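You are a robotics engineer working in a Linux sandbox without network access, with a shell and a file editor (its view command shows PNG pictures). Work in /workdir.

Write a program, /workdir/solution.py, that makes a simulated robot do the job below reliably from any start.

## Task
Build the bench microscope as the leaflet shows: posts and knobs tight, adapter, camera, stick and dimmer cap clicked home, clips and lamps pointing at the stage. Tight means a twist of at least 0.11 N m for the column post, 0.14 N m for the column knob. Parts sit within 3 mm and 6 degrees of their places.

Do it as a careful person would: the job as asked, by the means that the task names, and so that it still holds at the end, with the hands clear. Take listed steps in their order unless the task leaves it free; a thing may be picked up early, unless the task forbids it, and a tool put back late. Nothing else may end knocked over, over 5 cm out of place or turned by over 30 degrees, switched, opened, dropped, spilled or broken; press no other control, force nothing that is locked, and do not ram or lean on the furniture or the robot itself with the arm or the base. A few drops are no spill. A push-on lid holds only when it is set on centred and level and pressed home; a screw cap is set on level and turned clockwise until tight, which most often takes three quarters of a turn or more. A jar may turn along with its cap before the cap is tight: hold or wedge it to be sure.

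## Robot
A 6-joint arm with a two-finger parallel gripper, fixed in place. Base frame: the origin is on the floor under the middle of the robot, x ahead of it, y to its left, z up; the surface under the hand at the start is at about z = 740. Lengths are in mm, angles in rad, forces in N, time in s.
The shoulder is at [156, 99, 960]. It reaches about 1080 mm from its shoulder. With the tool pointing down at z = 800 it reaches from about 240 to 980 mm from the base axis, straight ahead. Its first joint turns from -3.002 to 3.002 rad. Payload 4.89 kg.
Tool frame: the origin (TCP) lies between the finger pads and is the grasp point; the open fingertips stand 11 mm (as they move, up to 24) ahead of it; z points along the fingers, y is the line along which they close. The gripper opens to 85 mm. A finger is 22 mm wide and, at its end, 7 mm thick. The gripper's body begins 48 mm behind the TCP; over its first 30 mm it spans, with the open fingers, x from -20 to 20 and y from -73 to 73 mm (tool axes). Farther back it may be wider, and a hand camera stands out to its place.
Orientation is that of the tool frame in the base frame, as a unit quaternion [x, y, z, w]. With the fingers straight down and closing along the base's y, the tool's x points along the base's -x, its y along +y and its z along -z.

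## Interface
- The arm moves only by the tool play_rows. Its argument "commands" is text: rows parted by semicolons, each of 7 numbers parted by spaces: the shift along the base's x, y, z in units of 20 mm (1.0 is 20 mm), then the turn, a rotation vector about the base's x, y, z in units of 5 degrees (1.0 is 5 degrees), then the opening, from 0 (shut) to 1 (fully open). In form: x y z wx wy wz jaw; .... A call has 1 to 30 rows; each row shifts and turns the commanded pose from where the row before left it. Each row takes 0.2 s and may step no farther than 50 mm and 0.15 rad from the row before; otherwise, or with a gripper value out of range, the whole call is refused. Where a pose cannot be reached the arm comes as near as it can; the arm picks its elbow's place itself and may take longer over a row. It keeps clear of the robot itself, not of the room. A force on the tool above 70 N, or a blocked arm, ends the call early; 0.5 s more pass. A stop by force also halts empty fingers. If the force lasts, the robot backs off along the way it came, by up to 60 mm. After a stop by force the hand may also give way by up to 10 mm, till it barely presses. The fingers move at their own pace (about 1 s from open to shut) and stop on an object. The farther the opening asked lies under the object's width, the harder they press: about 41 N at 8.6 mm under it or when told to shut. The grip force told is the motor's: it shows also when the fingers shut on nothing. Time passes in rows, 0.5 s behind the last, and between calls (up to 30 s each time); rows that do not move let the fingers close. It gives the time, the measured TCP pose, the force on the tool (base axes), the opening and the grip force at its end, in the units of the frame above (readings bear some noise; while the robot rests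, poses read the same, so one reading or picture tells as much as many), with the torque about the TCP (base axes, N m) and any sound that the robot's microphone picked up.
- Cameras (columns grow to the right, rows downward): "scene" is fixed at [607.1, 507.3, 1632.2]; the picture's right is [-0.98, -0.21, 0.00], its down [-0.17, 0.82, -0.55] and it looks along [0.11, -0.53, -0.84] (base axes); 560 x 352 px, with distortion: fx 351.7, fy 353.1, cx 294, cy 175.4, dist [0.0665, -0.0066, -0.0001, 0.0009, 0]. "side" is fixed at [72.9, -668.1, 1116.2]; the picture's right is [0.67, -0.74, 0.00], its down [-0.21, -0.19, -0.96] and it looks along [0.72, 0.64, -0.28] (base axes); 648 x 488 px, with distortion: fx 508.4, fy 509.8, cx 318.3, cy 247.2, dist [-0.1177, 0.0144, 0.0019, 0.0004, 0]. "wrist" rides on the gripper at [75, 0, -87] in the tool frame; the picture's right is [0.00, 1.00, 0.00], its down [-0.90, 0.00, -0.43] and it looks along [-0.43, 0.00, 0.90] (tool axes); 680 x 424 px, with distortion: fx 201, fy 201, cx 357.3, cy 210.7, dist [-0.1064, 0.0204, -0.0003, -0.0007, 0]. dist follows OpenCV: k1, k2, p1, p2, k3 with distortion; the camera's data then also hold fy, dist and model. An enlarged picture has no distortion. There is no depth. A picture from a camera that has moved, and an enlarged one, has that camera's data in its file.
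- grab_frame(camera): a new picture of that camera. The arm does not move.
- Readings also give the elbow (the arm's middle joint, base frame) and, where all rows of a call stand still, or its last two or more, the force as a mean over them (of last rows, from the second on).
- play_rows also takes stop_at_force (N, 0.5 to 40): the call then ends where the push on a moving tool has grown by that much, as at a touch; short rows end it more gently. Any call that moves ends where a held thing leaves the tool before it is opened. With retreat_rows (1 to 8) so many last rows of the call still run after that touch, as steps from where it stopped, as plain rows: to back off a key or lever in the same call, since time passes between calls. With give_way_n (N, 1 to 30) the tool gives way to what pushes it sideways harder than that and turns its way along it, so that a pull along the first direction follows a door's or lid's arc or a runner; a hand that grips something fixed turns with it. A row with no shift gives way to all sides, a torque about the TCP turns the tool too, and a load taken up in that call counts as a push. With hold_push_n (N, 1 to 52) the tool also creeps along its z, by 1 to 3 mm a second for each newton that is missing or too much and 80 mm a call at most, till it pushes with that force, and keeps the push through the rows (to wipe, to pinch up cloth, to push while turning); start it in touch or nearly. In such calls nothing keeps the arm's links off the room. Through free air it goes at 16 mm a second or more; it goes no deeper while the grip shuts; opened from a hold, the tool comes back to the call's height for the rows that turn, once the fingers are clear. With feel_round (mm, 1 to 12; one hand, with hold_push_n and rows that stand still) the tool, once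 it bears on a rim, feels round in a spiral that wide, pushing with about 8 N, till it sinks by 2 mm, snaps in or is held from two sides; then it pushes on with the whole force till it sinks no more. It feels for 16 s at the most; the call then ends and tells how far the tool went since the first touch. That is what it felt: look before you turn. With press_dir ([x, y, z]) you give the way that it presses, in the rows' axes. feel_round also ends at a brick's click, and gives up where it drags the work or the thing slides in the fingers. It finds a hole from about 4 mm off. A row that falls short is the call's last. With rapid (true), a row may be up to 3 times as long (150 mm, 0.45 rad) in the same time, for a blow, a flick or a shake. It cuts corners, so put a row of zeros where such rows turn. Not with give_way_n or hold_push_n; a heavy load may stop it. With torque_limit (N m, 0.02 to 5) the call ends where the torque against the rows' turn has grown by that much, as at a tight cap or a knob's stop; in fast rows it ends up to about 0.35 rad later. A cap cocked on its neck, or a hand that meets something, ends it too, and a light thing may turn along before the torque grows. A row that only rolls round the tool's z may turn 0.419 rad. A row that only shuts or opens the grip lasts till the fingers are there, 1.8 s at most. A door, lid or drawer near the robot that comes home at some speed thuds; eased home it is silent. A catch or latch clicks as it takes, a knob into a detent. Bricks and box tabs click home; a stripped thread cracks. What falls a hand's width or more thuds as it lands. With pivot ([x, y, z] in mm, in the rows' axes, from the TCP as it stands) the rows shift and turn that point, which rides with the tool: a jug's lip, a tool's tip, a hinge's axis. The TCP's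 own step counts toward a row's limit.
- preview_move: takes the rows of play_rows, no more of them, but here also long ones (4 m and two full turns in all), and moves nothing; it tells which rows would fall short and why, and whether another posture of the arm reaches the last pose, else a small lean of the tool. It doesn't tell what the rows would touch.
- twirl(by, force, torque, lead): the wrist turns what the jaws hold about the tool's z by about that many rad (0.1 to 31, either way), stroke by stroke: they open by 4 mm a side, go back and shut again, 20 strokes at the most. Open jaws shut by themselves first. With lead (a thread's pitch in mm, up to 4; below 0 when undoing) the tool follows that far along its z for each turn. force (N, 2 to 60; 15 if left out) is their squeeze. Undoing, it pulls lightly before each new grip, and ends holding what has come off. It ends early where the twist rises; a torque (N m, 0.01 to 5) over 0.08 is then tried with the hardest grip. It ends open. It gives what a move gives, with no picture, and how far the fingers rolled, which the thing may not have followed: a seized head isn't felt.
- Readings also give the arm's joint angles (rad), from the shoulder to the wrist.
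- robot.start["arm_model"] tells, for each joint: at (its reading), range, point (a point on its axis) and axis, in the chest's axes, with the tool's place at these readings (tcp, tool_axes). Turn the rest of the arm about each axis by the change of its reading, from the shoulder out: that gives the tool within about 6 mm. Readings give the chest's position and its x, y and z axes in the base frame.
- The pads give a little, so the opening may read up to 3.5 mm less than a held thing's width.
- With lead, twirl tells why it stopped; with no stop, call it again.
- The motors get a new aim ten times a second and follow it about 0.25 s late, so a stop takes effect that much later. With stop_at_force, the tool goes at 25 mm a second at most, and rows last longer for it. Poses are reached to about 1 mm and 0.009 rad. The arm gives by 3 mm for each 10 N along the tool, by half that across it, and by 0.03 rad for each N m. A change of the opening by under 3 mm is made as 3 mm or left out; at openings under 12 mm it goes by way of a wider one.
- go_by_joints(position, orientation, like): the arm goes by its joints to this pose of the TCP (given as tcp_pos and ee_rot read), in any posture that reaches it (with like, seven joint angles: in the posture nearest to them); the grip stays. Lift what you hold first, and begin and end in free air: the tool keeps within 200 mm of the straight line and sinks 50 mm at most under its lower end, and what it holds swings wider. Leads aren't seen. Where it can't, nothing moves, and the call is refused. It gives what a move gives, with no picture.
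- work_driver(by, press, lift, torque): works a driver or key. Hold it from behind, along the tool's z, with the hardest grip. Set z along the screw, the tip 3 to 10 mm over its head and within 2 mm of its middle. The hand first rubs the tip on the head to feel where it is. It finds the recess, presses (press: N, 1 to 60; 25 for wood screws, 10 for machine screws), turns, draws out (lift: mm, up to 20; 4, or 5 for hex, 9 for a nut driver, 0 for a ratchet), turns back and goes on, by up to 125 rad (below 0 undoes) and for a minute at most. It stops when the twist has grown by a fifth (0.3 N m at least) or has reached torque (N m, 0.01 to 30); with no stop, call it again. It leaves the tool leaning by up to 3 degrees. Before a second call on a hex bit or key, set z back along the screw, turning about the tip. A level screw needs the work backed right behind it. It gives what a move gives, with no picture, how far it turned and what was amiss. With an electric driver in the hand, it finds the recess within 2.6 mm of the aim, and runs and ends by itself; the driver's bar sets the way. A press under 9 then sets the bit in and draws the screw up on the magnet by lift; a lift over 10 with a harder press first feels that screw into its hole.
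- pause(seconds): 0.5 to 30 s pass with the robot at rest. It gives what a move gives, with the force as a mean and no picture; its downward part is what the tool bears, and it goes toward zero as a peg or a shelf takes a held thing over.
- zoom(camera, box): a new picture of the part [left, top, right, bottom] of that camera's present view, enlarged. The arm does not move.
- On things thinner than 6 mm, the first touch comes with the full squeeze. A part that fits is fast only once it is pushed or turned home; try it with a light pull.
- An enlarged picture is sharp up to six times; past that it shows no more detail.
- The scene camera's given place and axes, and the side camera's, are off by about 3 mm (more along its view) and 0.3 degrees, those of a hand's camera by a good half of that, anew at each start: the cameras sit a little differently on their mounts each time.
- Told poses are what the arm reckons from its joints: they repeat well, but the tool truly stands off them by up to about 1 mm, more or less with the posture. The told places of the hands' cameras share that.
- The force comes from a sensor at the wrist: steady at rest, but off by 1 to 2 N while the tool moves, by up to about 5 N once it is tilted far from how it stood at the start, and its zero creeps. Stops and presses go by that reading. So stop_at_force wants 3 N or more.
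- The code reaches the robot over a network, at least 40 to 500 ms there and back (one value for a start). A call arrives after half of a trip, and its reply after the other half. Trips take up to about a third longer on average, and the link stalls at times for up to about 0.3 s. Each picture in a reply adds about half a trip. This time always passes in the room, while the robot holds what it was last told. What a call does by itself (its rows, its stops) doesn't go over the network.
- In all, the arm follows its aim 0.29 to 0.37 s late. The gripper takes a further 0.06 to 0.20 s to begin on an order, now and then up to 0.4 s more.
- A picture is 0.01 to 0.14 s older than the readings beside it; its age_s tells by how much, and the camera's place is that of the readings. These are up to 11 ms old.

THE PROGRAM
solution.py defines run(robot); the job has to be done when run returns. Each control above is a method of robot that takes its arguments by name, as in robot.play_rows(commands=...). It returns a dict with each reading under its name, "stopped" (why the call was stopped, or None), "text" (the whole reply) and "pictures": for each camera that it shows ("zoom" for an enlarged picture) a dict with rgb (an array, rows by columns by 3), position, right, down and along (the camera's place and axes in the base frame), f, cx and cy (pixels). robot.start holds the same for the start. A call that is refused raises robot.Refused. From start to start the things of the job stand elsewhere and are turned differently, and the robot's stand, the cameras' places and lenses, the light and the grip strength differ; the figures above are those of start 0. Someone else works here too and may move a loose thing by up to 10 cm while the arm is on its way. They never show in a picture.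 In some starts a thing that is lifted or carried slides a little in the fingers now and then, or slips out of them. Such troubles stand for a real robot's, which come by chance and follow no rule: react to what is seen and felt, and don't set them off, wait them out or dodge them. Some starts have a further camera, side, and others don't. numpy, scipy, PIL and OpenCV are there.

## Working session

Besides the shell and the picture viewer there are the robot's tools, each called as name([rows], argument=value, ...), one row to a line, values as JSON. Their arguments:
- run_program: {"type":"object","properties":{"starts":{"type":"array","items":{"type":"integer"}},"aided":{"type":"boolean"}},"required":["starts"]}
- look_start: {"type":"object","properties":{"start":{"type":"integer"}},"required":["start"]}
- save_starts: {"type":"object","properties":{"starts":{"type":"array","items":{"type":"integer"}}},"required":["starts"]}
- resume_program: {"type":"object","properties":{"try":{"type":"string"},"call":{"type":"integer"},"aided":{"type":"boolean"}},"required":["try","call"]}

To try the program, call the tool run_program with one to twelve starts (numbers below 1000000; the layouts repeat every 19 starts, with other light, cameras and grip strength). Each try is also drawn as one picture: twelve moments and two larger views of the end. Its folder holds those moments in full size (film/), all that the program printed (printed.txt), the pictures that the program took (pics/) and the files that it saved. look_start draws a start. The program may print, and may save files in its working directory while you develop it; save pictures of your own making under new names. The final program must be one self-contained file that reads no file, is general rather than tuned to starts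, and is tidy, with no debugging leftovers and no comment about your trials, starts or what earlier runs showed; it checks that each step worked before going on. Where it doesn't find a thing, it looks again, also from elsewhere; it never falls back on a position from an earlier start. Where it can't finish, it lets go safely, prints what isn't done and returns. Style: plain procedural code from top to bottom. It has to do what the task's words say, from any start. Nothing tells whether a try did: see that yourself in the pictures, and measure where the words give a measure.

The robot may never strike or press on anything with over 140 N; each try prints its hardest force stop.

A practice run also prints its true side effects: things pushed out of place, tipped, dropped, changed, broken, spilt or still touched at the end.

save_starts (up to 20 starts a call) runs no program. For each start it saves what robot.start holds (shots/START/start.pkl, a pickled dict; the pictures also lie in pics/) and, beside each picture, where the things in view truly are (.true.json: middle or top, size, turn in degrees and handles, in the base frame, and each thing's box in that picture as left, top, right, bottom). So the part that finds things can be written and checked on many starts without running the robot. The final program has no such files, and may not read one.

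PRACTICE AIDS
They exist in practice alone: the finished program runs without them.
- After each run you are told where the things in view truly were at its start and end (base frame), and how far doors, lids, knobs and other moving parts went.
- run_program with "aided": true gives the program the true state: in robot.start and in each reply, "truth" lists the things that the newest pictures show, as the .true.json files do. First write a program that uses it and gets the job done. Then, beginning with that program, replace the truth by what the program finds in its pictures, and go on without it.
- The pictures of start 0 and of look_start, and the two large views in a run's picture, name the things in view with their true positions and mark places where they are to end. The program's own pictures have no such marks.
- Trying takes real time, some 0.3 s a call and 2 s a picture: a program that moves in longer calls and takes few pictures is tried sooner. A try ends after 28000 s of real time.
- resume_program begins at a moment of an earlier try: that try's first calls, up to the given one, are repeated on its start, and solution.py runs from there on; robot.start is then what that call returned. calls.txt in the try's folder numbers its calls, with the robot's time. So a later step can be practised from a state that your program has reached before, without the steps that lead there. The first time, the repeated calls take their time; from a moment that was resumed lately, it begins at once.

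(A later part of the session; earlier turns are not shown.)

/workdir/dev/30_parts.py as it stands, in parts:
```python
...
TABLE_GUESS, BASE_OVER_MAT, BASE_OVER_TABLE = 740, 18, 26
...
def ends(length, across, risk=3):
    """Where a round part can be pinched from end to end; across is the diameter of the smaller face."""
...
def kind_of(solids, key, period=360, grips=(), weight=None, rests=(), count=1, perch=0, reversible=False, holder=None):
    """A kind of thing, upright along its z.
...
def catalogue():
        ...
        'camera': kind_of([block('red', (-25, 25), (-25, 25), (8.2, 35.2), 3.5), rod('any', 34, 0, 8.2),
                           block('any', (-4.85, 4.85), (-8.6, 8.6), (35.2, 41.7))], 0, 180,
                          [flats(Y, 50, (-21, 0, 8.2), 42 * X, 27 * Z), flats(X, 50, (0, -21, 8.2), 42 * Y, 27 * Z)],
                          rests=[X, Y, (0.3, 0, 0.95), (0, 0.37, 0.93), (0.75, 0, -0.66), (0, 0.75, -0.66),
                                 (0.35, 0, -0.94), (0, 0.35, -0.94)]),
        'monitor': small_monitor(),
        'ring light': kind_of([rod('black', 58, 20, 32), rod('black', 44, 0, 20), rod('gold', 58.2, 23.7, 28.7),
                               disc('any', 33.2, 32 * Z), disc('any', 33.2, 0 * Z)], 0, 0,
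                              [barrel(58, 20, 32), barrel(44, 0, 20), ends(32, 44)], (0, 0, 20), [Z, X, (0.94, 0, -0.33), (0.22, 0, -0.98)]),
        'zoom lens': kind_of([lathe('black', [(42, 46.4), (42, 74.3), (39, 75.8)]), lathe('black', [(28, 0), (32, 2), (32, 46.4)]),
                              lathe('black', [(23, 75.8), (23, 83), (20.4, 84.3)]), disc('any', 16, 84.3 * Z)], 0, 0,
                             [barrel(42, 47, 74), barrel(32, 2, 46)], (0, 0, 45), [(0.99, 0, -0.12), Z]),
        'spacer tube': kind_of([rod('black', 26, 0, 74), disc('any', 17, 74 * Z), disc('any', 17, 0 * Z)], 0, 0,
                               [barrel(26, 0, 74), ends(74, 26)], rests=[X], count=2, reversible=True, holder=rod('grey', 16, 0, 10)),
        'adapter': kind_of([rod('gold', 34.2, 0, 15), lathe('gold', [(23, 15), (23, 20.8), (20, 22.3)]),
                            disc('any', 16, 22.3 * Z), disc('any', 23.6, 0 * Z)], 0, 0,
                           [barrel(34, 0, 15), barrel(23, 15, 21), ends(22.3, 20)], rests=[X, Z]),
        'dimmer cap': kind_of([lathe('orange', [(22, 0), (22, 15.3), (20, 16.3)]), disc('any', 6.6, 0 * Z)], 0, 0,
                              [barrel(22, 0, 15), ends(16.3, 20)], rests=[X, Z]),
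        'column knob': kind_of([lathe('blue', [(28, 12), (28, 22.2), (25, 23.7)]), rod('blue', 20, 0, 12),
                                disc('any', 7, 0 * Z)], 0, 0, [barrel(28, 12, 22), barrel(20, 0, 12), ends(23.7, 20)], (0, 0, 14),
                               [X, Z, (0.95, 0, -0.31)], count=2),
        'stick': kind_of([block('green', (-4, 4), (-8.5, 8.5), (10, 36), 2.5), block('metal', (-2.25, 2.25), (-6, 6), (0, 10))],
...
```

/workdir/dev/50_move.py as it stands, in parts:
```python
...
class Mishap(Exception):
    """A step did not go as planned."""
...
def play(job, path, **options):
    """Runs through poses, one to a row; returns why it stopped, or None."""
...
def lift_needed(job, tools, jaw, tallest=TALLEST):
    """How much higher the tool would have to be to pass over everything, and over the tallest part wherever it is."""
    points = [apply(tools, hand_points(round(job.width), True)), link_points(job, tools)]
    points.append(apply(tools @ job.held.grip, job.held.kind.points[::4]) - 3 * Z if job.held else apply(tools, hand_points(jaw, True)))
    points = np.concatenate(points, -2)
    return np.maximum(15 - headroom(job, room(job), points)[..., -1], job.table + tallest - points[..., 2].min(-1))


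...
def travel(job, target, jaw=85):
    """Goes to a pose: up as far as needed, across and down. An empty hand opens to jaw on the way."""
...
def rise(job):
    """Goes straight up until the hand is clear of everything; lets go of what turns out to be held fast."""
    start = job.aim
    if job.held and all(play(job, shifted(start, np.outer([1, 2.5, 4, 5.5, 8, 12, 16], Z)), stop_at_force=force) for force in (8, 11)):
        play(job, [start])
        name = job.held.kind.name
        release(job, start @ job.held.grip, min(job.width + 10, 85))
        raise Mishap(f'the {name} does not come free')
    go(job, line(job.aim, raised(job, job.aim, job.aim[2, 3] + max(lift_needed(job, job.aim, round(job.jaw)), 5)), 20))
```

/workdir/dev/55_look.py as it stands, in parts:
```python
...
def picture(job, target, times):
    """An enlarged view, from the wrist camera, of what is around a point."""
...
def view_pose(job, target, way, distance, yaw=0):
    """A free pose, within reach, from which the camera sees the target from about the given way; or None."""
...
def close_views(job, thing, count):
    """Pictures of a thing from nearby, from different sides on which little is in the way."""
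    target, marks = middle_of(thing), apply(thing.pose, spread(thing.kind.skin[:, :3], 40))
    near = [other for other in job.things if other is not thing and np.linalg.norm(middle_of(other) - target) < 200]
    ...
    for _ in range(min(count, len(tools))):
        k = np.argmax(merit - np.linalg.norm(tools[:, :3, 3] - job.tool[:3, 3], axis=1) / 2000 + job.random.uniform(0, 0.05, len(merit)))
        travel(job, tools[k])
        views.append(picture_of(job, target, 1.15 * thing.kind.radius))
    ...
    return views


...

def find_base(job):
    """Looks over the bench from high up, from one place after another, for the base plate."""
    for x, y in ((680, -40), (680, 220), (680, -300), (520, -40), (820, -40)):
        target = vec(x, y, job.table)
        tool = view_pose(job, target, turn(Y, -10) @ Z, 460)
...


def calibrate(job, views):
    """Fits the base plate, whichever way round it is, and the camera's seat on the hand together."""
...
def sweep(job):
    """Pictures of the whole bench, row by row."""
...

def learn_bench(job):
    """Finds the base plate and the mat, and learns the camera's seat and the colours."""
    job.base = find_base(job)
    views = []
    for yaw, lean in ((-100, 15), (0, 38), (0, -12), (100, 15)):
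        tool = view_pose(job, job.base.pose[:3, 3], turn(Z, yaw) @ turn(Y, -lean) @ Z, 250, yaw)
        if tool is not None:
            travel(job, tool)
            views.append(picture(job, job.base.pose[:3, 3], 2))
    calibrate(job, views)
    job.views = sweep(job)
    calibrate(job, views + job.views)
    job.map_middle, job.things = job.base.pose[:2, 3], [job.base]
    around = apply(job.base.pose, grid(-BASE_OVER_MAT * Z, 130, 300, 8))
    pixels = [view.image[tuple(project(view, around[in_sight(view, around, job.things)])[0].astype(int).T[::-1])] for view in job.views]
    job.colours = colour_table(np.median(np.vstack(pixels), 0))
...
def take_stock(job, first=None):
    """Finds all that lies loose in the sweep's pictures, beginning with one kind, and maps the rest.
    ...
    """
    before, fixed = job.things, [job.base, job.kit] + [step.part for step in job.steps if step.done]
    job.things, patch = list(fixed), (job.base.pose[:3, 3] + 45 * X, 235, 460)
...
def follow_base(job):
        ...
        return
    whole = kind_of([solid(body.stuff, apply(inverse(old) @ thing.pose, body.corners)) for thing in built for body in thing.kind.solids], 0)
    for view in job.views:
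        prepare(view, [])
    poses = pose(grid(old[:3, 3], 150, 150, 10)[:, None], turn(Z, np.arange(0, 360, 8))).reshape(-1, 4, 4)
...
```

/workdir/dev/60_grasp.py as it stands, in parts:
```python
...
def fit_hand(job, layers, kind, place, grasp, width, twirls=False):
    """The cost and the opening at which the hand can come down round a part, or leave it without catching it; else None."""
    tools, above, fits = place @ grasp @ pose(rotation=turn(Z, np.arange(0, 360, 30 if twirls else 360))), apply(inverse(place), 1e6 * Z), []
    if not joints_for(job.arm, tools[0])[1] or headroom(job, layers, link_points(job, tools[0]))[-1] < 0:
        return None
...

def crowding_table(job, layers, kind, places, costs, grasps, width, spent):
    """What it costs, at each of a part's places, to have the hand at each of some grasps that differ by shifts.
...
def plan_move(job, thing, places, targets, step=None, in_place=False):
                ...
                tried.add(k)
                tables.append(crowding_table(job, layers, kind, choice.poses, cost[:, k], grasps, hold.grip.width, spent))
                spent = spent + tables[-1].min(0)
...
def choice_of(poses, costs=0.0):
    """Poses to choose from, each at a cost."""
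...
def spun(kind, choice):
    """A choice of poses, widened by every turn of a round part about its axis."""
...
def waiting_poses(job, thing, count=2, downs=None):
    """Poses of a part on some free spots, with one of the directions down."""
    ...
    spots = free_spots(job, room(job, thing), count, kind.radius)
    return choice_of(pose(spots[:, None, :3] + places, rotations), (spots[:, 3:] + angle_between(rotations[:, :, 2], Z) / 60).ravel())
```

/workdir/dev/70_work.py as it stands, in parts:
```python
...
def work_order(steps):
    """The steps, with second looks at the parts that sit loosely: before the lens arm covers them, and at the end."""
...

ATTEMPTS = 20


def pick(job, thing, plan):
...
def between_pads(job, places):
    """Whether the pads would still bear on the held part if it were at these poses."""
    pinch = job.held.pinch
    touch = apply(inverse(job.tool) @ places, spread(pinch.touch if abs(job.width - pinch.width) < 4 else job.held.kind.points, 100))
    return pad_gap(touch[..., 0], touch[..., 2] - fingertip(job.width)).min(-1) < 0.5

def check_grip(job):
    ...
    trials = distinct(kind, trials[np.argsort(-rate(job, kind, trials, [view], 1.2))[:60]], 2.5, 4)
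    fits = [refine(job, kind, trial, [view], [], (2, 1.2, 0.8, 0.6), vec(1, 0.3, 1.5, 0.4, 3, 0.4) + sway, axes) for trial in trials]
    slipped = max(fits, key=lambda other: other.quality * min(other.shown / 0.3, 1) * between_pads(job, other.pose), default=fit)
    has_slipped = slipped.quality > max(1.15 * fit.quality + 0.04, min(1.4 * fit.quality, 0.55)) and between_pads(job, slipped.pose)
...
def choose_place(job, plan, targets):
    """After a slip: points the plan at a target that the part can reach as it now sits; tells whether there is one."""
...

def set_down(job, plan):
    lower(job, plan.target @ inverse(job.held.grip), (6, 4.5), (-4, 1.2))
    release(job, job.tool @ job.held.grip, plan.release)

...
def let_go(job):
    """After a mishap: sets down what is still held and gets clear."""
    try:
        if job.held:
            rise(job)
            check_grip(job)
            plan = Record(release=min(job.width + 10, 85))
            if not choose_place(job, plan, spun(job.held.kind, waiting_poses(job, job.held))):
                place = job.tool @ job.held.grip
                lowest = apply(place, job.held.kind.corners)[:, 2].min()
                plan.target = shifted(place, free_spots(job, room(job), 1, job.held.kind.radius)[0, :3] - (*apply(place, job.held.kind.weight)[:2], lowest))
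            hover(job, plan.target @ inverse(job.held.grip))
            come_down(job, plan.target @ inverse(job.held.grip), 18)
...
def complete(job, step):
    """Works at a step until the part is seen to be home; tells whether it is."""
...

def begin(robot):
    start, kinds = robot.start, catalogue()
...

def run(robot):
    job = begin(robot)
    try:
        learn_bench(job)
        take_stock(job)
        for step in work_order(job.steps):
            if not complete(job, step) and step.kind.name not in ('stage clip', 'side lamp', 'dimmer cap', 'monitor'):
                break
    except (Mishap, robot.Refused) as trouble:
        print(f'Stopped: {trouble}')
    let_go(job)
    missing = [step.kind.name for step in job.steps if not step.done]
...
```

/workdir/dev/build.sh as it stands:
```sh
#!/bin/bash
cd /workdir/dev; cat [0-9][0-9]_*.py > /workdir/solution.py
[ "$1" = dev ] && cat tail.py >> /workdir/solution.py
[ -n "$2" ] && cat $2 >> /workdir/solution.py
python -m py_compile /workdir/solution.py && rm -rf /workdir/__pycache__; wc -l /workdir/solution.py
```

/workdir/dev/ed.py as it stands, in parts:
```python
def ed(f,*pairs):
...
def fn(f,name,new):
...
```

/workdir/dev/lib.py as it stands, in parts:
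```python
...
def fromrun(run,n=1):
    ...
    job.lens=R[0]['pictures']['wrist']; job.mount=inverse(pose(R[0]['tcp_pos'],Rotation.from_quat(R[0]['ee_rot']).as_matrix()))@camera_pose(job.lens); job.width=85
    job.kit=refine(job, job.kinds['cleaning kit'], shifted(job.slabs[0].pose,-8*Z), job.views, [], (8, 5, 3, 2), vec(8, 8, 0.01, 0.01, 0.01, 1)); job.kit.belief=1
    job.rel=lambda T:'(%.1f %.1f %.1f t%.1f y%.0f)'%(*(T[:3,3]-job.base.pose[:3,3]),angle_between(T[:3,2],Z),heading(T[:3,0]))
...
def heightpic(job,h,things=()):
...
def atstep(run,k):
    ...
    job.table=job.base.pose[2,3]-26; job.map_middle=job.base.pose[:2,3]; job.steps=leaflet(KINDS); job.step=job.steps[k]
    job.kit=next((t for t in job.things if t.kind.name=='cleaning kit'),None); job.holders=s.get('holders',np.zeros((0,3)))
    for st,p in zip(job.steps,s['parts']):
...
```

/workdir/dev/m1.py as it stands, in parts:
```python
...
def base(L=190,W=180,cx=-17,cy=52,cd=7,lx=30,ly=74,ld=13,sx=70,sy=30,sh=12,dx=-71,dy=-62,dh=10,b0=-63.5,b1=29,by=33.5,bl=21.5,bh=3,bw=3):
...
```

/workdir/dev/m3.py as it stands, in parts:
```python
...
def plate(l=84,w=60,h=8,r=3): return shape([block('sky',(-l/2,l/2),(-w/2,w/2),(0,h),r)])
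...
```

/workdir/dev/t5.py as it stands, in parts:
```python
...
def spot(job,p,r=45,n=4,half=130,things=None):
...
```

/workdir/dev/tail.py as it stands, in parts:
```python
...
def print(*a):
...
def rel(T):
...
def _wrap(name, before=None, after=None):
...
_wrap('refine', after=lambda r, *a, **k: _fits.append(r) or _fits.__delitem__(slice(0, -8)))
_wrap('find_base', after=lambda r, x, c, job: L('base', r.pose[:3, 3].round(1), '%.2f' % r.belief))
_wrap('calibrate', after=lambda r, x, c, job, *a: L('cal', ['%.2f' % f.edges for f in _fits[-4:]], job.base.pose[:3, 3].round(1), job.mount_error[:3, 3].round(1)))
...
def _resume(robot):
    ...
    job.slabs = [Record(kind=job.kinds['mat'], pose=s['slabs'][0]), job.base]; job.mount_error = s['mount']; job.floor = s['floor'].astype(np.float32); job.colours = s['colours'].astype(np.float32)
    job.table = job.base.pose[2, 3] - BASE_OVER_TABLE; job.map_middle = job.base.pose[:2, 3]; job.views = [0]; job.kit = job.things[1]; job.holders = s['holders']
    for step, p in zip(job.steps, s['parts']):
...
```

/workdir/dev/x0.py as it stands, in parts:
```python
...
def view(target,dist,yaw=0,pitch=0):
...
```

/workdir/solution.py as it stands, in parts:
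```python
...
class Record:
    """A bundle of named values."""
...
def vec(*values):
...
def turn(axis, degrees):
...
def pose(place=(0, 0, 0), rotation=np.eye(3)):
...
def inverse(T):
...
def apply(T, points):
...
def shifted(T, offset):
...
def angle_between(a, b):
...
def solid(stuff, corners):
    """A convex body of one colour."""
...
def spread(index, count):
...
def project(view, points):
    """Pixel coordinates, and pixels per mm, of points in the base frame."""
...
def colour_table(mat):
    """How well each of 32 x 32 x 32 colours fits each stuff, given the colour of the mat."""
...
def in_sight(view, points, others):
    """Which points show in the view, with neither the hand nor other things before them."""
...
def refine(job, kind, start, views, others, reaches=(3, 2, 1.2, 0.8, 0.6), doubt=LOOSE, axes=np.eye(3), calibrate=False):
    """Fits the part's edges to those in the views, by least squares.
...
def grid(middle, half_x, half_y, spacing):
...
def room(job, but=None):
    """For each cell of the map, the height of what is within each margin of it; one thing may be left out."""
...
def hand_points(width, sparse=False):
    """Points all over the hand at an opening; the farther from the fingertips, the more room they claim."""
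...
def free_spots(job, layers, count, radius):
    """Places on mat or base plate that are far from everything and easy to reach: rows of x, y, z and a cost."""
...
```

```bash
cd /workdir/dev; python - <<'E'
from ed import *
ed('55_look.py',"""def find_base(job):
    \"\"\"Looks over the bench from high up, from one place after another, for the base plate.\"\"\"
    for x, y in ((680, -40), (680, 220), (680, -300), (520, -40), (820, -40)):
""","""def find_base(job, attempt):
    \"\"\"Looks over the bench from high up, from one place after another, for the base plate.\"\"\"
    for x, y in np.roll([(680, -40), (680, 220), (680, -300), (520, -40), (820, -40)], -attempt, 0):
""",
"""        k = np.argmax(merit - np.linalg.norm(tools[:, :3, 3] - job.tool[:3, 3], axis=1) / 2000 + job.random.uniform(0, 0.05, len(merit)))
""","""        ways = np.linalg.norm(tools[:, :3, 3] - job.tool[:3, 3], axis=1)
        k = np.argmax(merit - ways / 2000 + job.random.uniform(0, 0.05, len(merit)))
""",
"job.things, [job.base, job.kit] + [step.part","job.things, job.fixtures + [step.part",
"""    whole = kind_of([solid(body.stuff, apply(inverse(old) @ thing.pose, body.corners)) for thing in built for body in thing.kind.solids], 0)
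""","""    whole = kind_of([solid(body.stuff, apply(inverse(old) @ thing.pose, body.corners))
                     for thing in built for body in thing.kind.solids], 0)
""")
fn('55_look.py','learn_bench','''
def learn_base(job, attempt):
    """Finds the base plate, learns the camera's seat from it and sweeps the bench around it."""
    job.base = find_base(job, attempt)
    views = []
    for yaw, lean in ((-100, 15), (0, 38), (0, -12), (100, 15)):
        tool = view_pose(job, job.base.pose[:3, 3], turn(Z, yaw) @ turn(Y, -lean) @ Z, 250 + 20 * attempt, yaw)
        if tool is not None:
            travel(job, tool)
            views.append(picture(job, job.base.pose[:3, 3], 2))
    calibrate(job, views)
    job.views = sweep(job)
    calibrate(job, views + job.views)
    job.map_middle, job.things = job.base.pose[:2, 3], [job.base]


def learn_mat(job, attempt):
    """Learns the colours from the mat under the base plate, and finds its edges and the cleaning kit if that is beside it."""
    around = apply(job.base.pose, grid(-BASE_OVER_MAT * Z, 130, 300, 8))
    spots = [project(view, around[in_sight(view, around, job.things)])[0].astype(int) for view in job.views]
    pixels = np.vstack([view.image[spot[:, 1], spot[:, 0]] for view, spot in zip(job.views, spots)])
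    job.colours = colour_table(np.median(pixels, 0))
    starts, flat = pose(grid(-BASE_OVER_MAT * Z, 30 + 30 * attempt, 30 + 60 * attempt, 30)), vec(20, 20, 0.01, 0.01, 0.01, 3)
    fits = [refine(job, job.kinds['mat'], job.base.pose @ start, job.views, job.things, (20, 12, 8, 4, 2, 1), flat)
            for start in starts]
    mat = max(fits, key=lambda fit: fit.edges)
    if mat.edges < 0.25:
        raise Mishap('the mat is not seen clearly')
    beside = shifted(mat.pose, (BASE_OVER_MAT - BASE_OVER_TABLE) * Z)
    kit = refine(job, job.kinds['cleaning kit'], beside, job.views, [], (8, 5, 3, 2), vec(8, 8, 0.01, 0.01, 0.01, 1))
    job.slabs, job.fixtures = [mat, job.base], [job.base] + [kit] * int(kit.edges > 0.19)
''')
ed('50_move.py',"""    points.append(apply(tools @ job.held.grip, job.held.kind.points[::4]) - 3 * Z if job.held else apply(tools, hand_points(jaw, True)))
""","""    if job.held:
        points.append(apply(tools @ job.held.grip, job.held.kind.points[::4]) - 3 * Z)
    else:
        points.append(apply(tools, hand_points(jaw, True)))
""","""    start = job.aim
    if job.held and all(play(job, shifted(start, np.outer([1, 2.5, 4, 5.5, 8, 12, 16], Z)), stop_at_force=force) for force in (8, 11)):
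""","""    start, tug = job.aim, shifted(job.aim, np.outer([1, 2.5, 4, 5.5, 8, 12, 16], Z))
    if job.held and all(play(job, tug, stop_at_force=force) for force in (8, 11)):
""")
ed('60_grasp.py',"def crowding_table(job, layers, kind, places,","def crowding_table(job, layers, places,","crowding_table(job, layers, kind, choice.poses","crowding_table(job, layers, choice.poses",
"""    tools, above, fits = place @ grasp @ pose(rotation=turn(Z, np.arange(0, 360, 30 if twirls else 360))), apply(inverse(place), 1e6 * Z), []
""","""    tools = place @ grasp @ pose(rotation=turn(Z, np.arange(0, 360, 30 if twirls else 360)))
    above, fits = apply(inverse(place), 1e6 * Z), []
""","""    return choice_of(pose(spots[:, None, :3] + places, rotations), (spots[:, 3:] + angle_between(rotations[:, :, 2], Z) / 60).ravel())
""","""    costs = spots[:, 3:] + angle_between(rotations[:, :, 2], Z) / 60
    return choice_of(pose(spots[:, None, :3] + places, rotations), costs.ravel())
""")
ed('30_parts.py',"""ends(32, 44)], (0, 0, 20), [Z, X,""","""ends(32, 44)], (0, 0, 20),
                              [Z, X,""","""rests=[X], count=2, reversible=True, holder=rod""","""rests=[X], count=2, reversible=True,
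                               holder=rod""")
ed('70_work.py',"""    pinch = job.held.pinch
    touch = apply(inverse(job.tool) @ places, spread(pinch.touch if abs(job.width - pinch.width) < 4 else job.held.kind.points, 100))
""","""    pinched = job.held.pinch.touch if abs(job.width - job.held.pinch.width) < 4 else job.held.kind.points
    touch = apply(inverse(job.tool) @ places, spread(pinched, 100))
""","""    fits = [refine(job, kind, trial, [view], [], (2, 1.2, 0.8, 0.6), vec(1, 0.3, 1.5, 0.4, 3, 0.4) + sway, axes) for trial in trials]
""","""    doubt = vec(1, 0.3, 1.5, 0.4, 3, 0.4) + sway
    fits = [refine(job, kind, trial, [view], [], (2, 1.2, 0.8, 0.6), doubt, axes) for trial in trials]
""","""            plan = Record(release=min(job.width + 10, 85))
            if not choose_place(job, plan, spun(job.held.kind, waiting_poses(job, job.held))):
                place = job.tool @ job.held.grip
                lowest = apply(place, job.held.kind.corners)[:, 2].min()
                plan.target = shifted(place, free_spots(job, room(job), 1, job.held.kind.radius)[0, :3] - (*apply(place, job.held.kind.weight)[:2], lowest))
""","""            kind, plan = job.held.kind, Record(release=min(job.width + 10, 85))
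            if not choose_place(job, plan, spun(kind, waiting_poses(job, job.held))):
                place = job.tool @ job.held.grip
                foot = vec(*apply(place, kind.weight)[:2], apply(place, kind.corners)[:, 2].min())
                plan.target = shifted(place, free_spots(job, room(job), 1, kind.radius)[0, :3] - foot)
""","""            set_down(job, plan)
    except Mishap:
""","""            set_down(job, plan)
    except (Mishap, job.robot.Refused):
""","""def begin(robot):""","""def learn_bench(job):
    \"\"\"Finds the base plate, the mat and the parts, looking again from elsewhere if need be; tells whether it has.\"\"\"
    for attempt in range(3):
        try:
            learn_base(job, attempt)
            learn_mat(job, attempt)
            take_stock(job)
            return True
        except (Mishap, job.robot.Refused) as trouble:
            print(f'bench: {trouble}; trying again')
            let_go(job)
    return False


def begin(robot):""")
fn('70_work.py','run','''
def run(robot):
    job = begin(robot)
    if learn_bench(job):
        for step in work_order(job.steps):
            if not complete(job, step) and step.kind.name not in BEARING_NOTHING:
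                break
    let_go(job)
    missing = [step.kind.name for step in job.steps if not step.done]
    print('Not done: ' + ', '.join(missing) if missing else 'The microscope is built.')
''')
ed('70_work.py',"ATTEMPTS = 20\n","ATTEMPTS = 20\nBEARING_NOTHING = ('stage clip', 'side lamp', 'dimmer cap', 'monitor')\n")
ed('tail.py',"_wrap('find_base', after=lambda r, x, c, job:","_wrap('find_base', after=lambda r, x, c, job, *a:","job.kit = job.things[1];","job.fixtures = job.things[:2];")
ed('lib.py',"; job.kit.belief=1","; job.kit.belief=1; job.fixtures=[job.base,job.kit]","job.holders=s.get('holders'","job.fixtures=[job.base,job.kit]; job.holders=s.get('holders'")
E
grep -n "job.kit" [0-9]*.py; for f in [0-9][0-9]_*.py; do python - $f <<'E'
import sys
f=sys.argv[1]; s=open(f).read().rstrip('\n')+('\n' if f.startswith('70') else '\n\n\n'); open(f,'w').write(s)
E
done; ./build.sh; awk 'length>132' ../solution.py | wc -l
export OMP_NUM_THREADS=1 OPENBLAS_NUM_THREADS=1; cat > e.py <<'E'
from lib import *
job=fromrun('036_start101'); old=job.slabs[0].pose; c=job.colours.copy()
for a in (0,1):
    t=time.time(); job.slabs=[]; learn_mat(job,a); print(job.rel(job.slabs[0].pose),job.rel(old),len(job.fixtures),np.abs(c-job.colours).max(),time.time()-t)
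take_stock(job); print([(t.kind.name) for t in job.things])
job.fixtures=job.fixtures[:1]; job.things=[job.base]; take_stock(job); print(len(job.things)); cv2.imwrite('/tmp/a.png',heightpic(job,job.floor,job.things))
E
python e.py
```

```text
2031 /workdir/solution.py
0
(14.2 0.0 -18.0 t0.0 y-0) (14.2 0.0 -18.0 t0.0 y-0) 2 0.0 1.5648164749145508
(14.2 0.0 -18.0 t0.0 y-0) (14.2 0.0 -18.0 t0.0 y-0) 2 0.0 4.469624996185303
['base', 'cleaning kit', 'lens arm', 'stage plate', 'stand', 'camera', 'monitor', 'ring light', 'zoom lens', 'spacer tube', 'spacer tube', 'adapter', 'dimmer cap', 'column knob', 'stick', 'lamp rack', 'clip rack', 'side lamp', 'side lamp', 'column post', 'column post', 'stage clip', 'stage clip', 'peg', 'column knob', 'peg']
25
```

View /tmp/a.png

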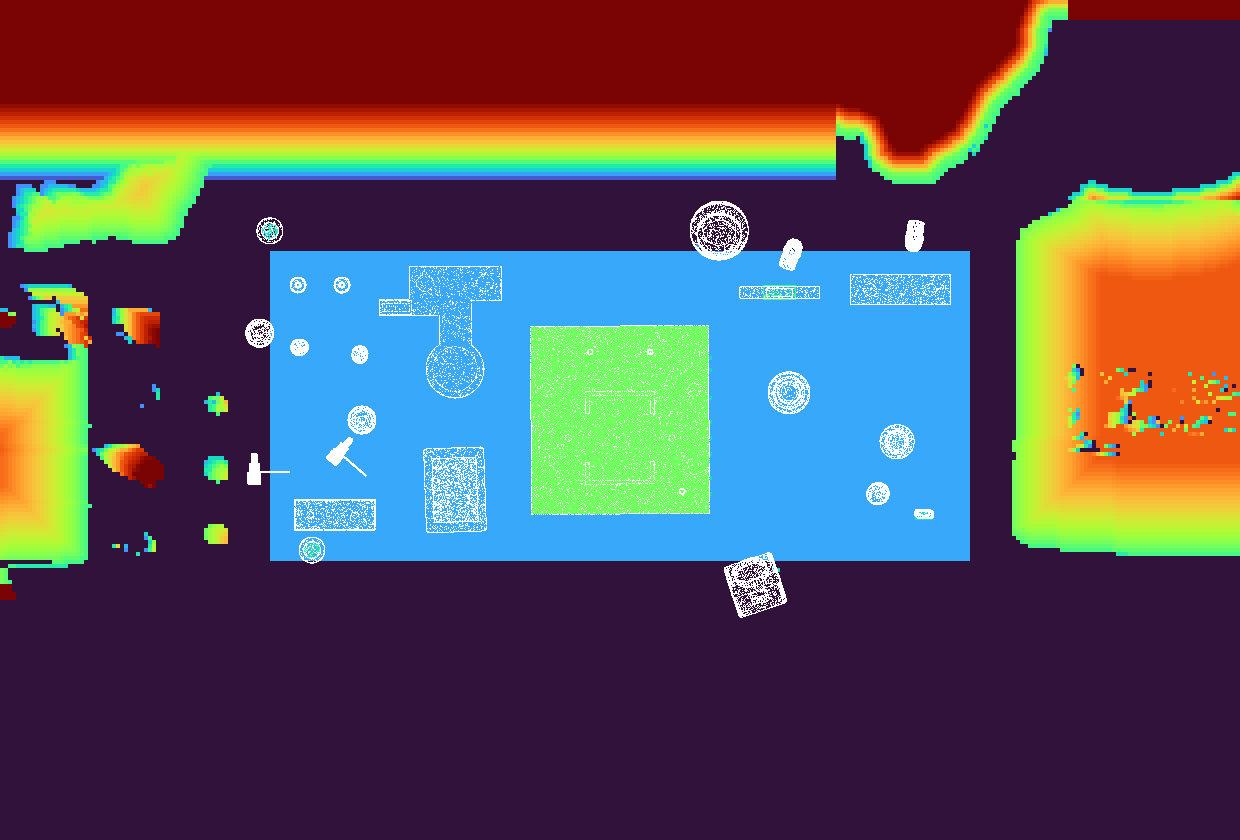

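```bash
cd /workdir/dev; export OMP_NUM_THREADS=1 OPENBLAS_NUM_THREADS=1; cat > e.py <<'E'
from lib import *
o=[]
for run in sorted(glob.glob('/workdir/runs/02[0123]_start*')):
    job=fromrun(run.split('/')[-1]); m=refine(job,job.kinds['mat'],job.slabs[0].pose,job.views,[job.base],(4,2,1),vec(20,20,0.01,0.01,0.01,3)); o.append((job.kit.edges,m.edges))
o=np.array(o); print(np.sort(o[:,0]).round(2),np.sort(o[:,1]).round(2))
E
python e.py; ./build.sh dev
```

```text
[0.3  0.31 0.32 0.32 0.34 0.35 0.35 0.36 0.36 0.37 0.37 0.37 0.37 0.37
 0.38 0.38 0.38 0.38 0.38 0.38 0.38 0.38 0.38 0.38 0.39 0.39 0.39 0.39
 0.39 0.39 0.39 0.39 0.39 0.39 0.4  0.4  0.4  0.4  0.4  0.4 ] [0.56 0.6  0.61 0.63 0.64 0.65 0.66 0.67 0.67 0.68 0.68 0.68 0.68 0.69
 0.69 0.69 0.69 0.69 0.71 0.71 0.71 0.72 0.72 0.72 0.72 0.72 0.73 0.73
 0.73 0.73 0.74 0.74 0.74 0.74 0.75 0.75 0.76 0.77 0.77 0.78]
2114 /workdir/solution.py
```

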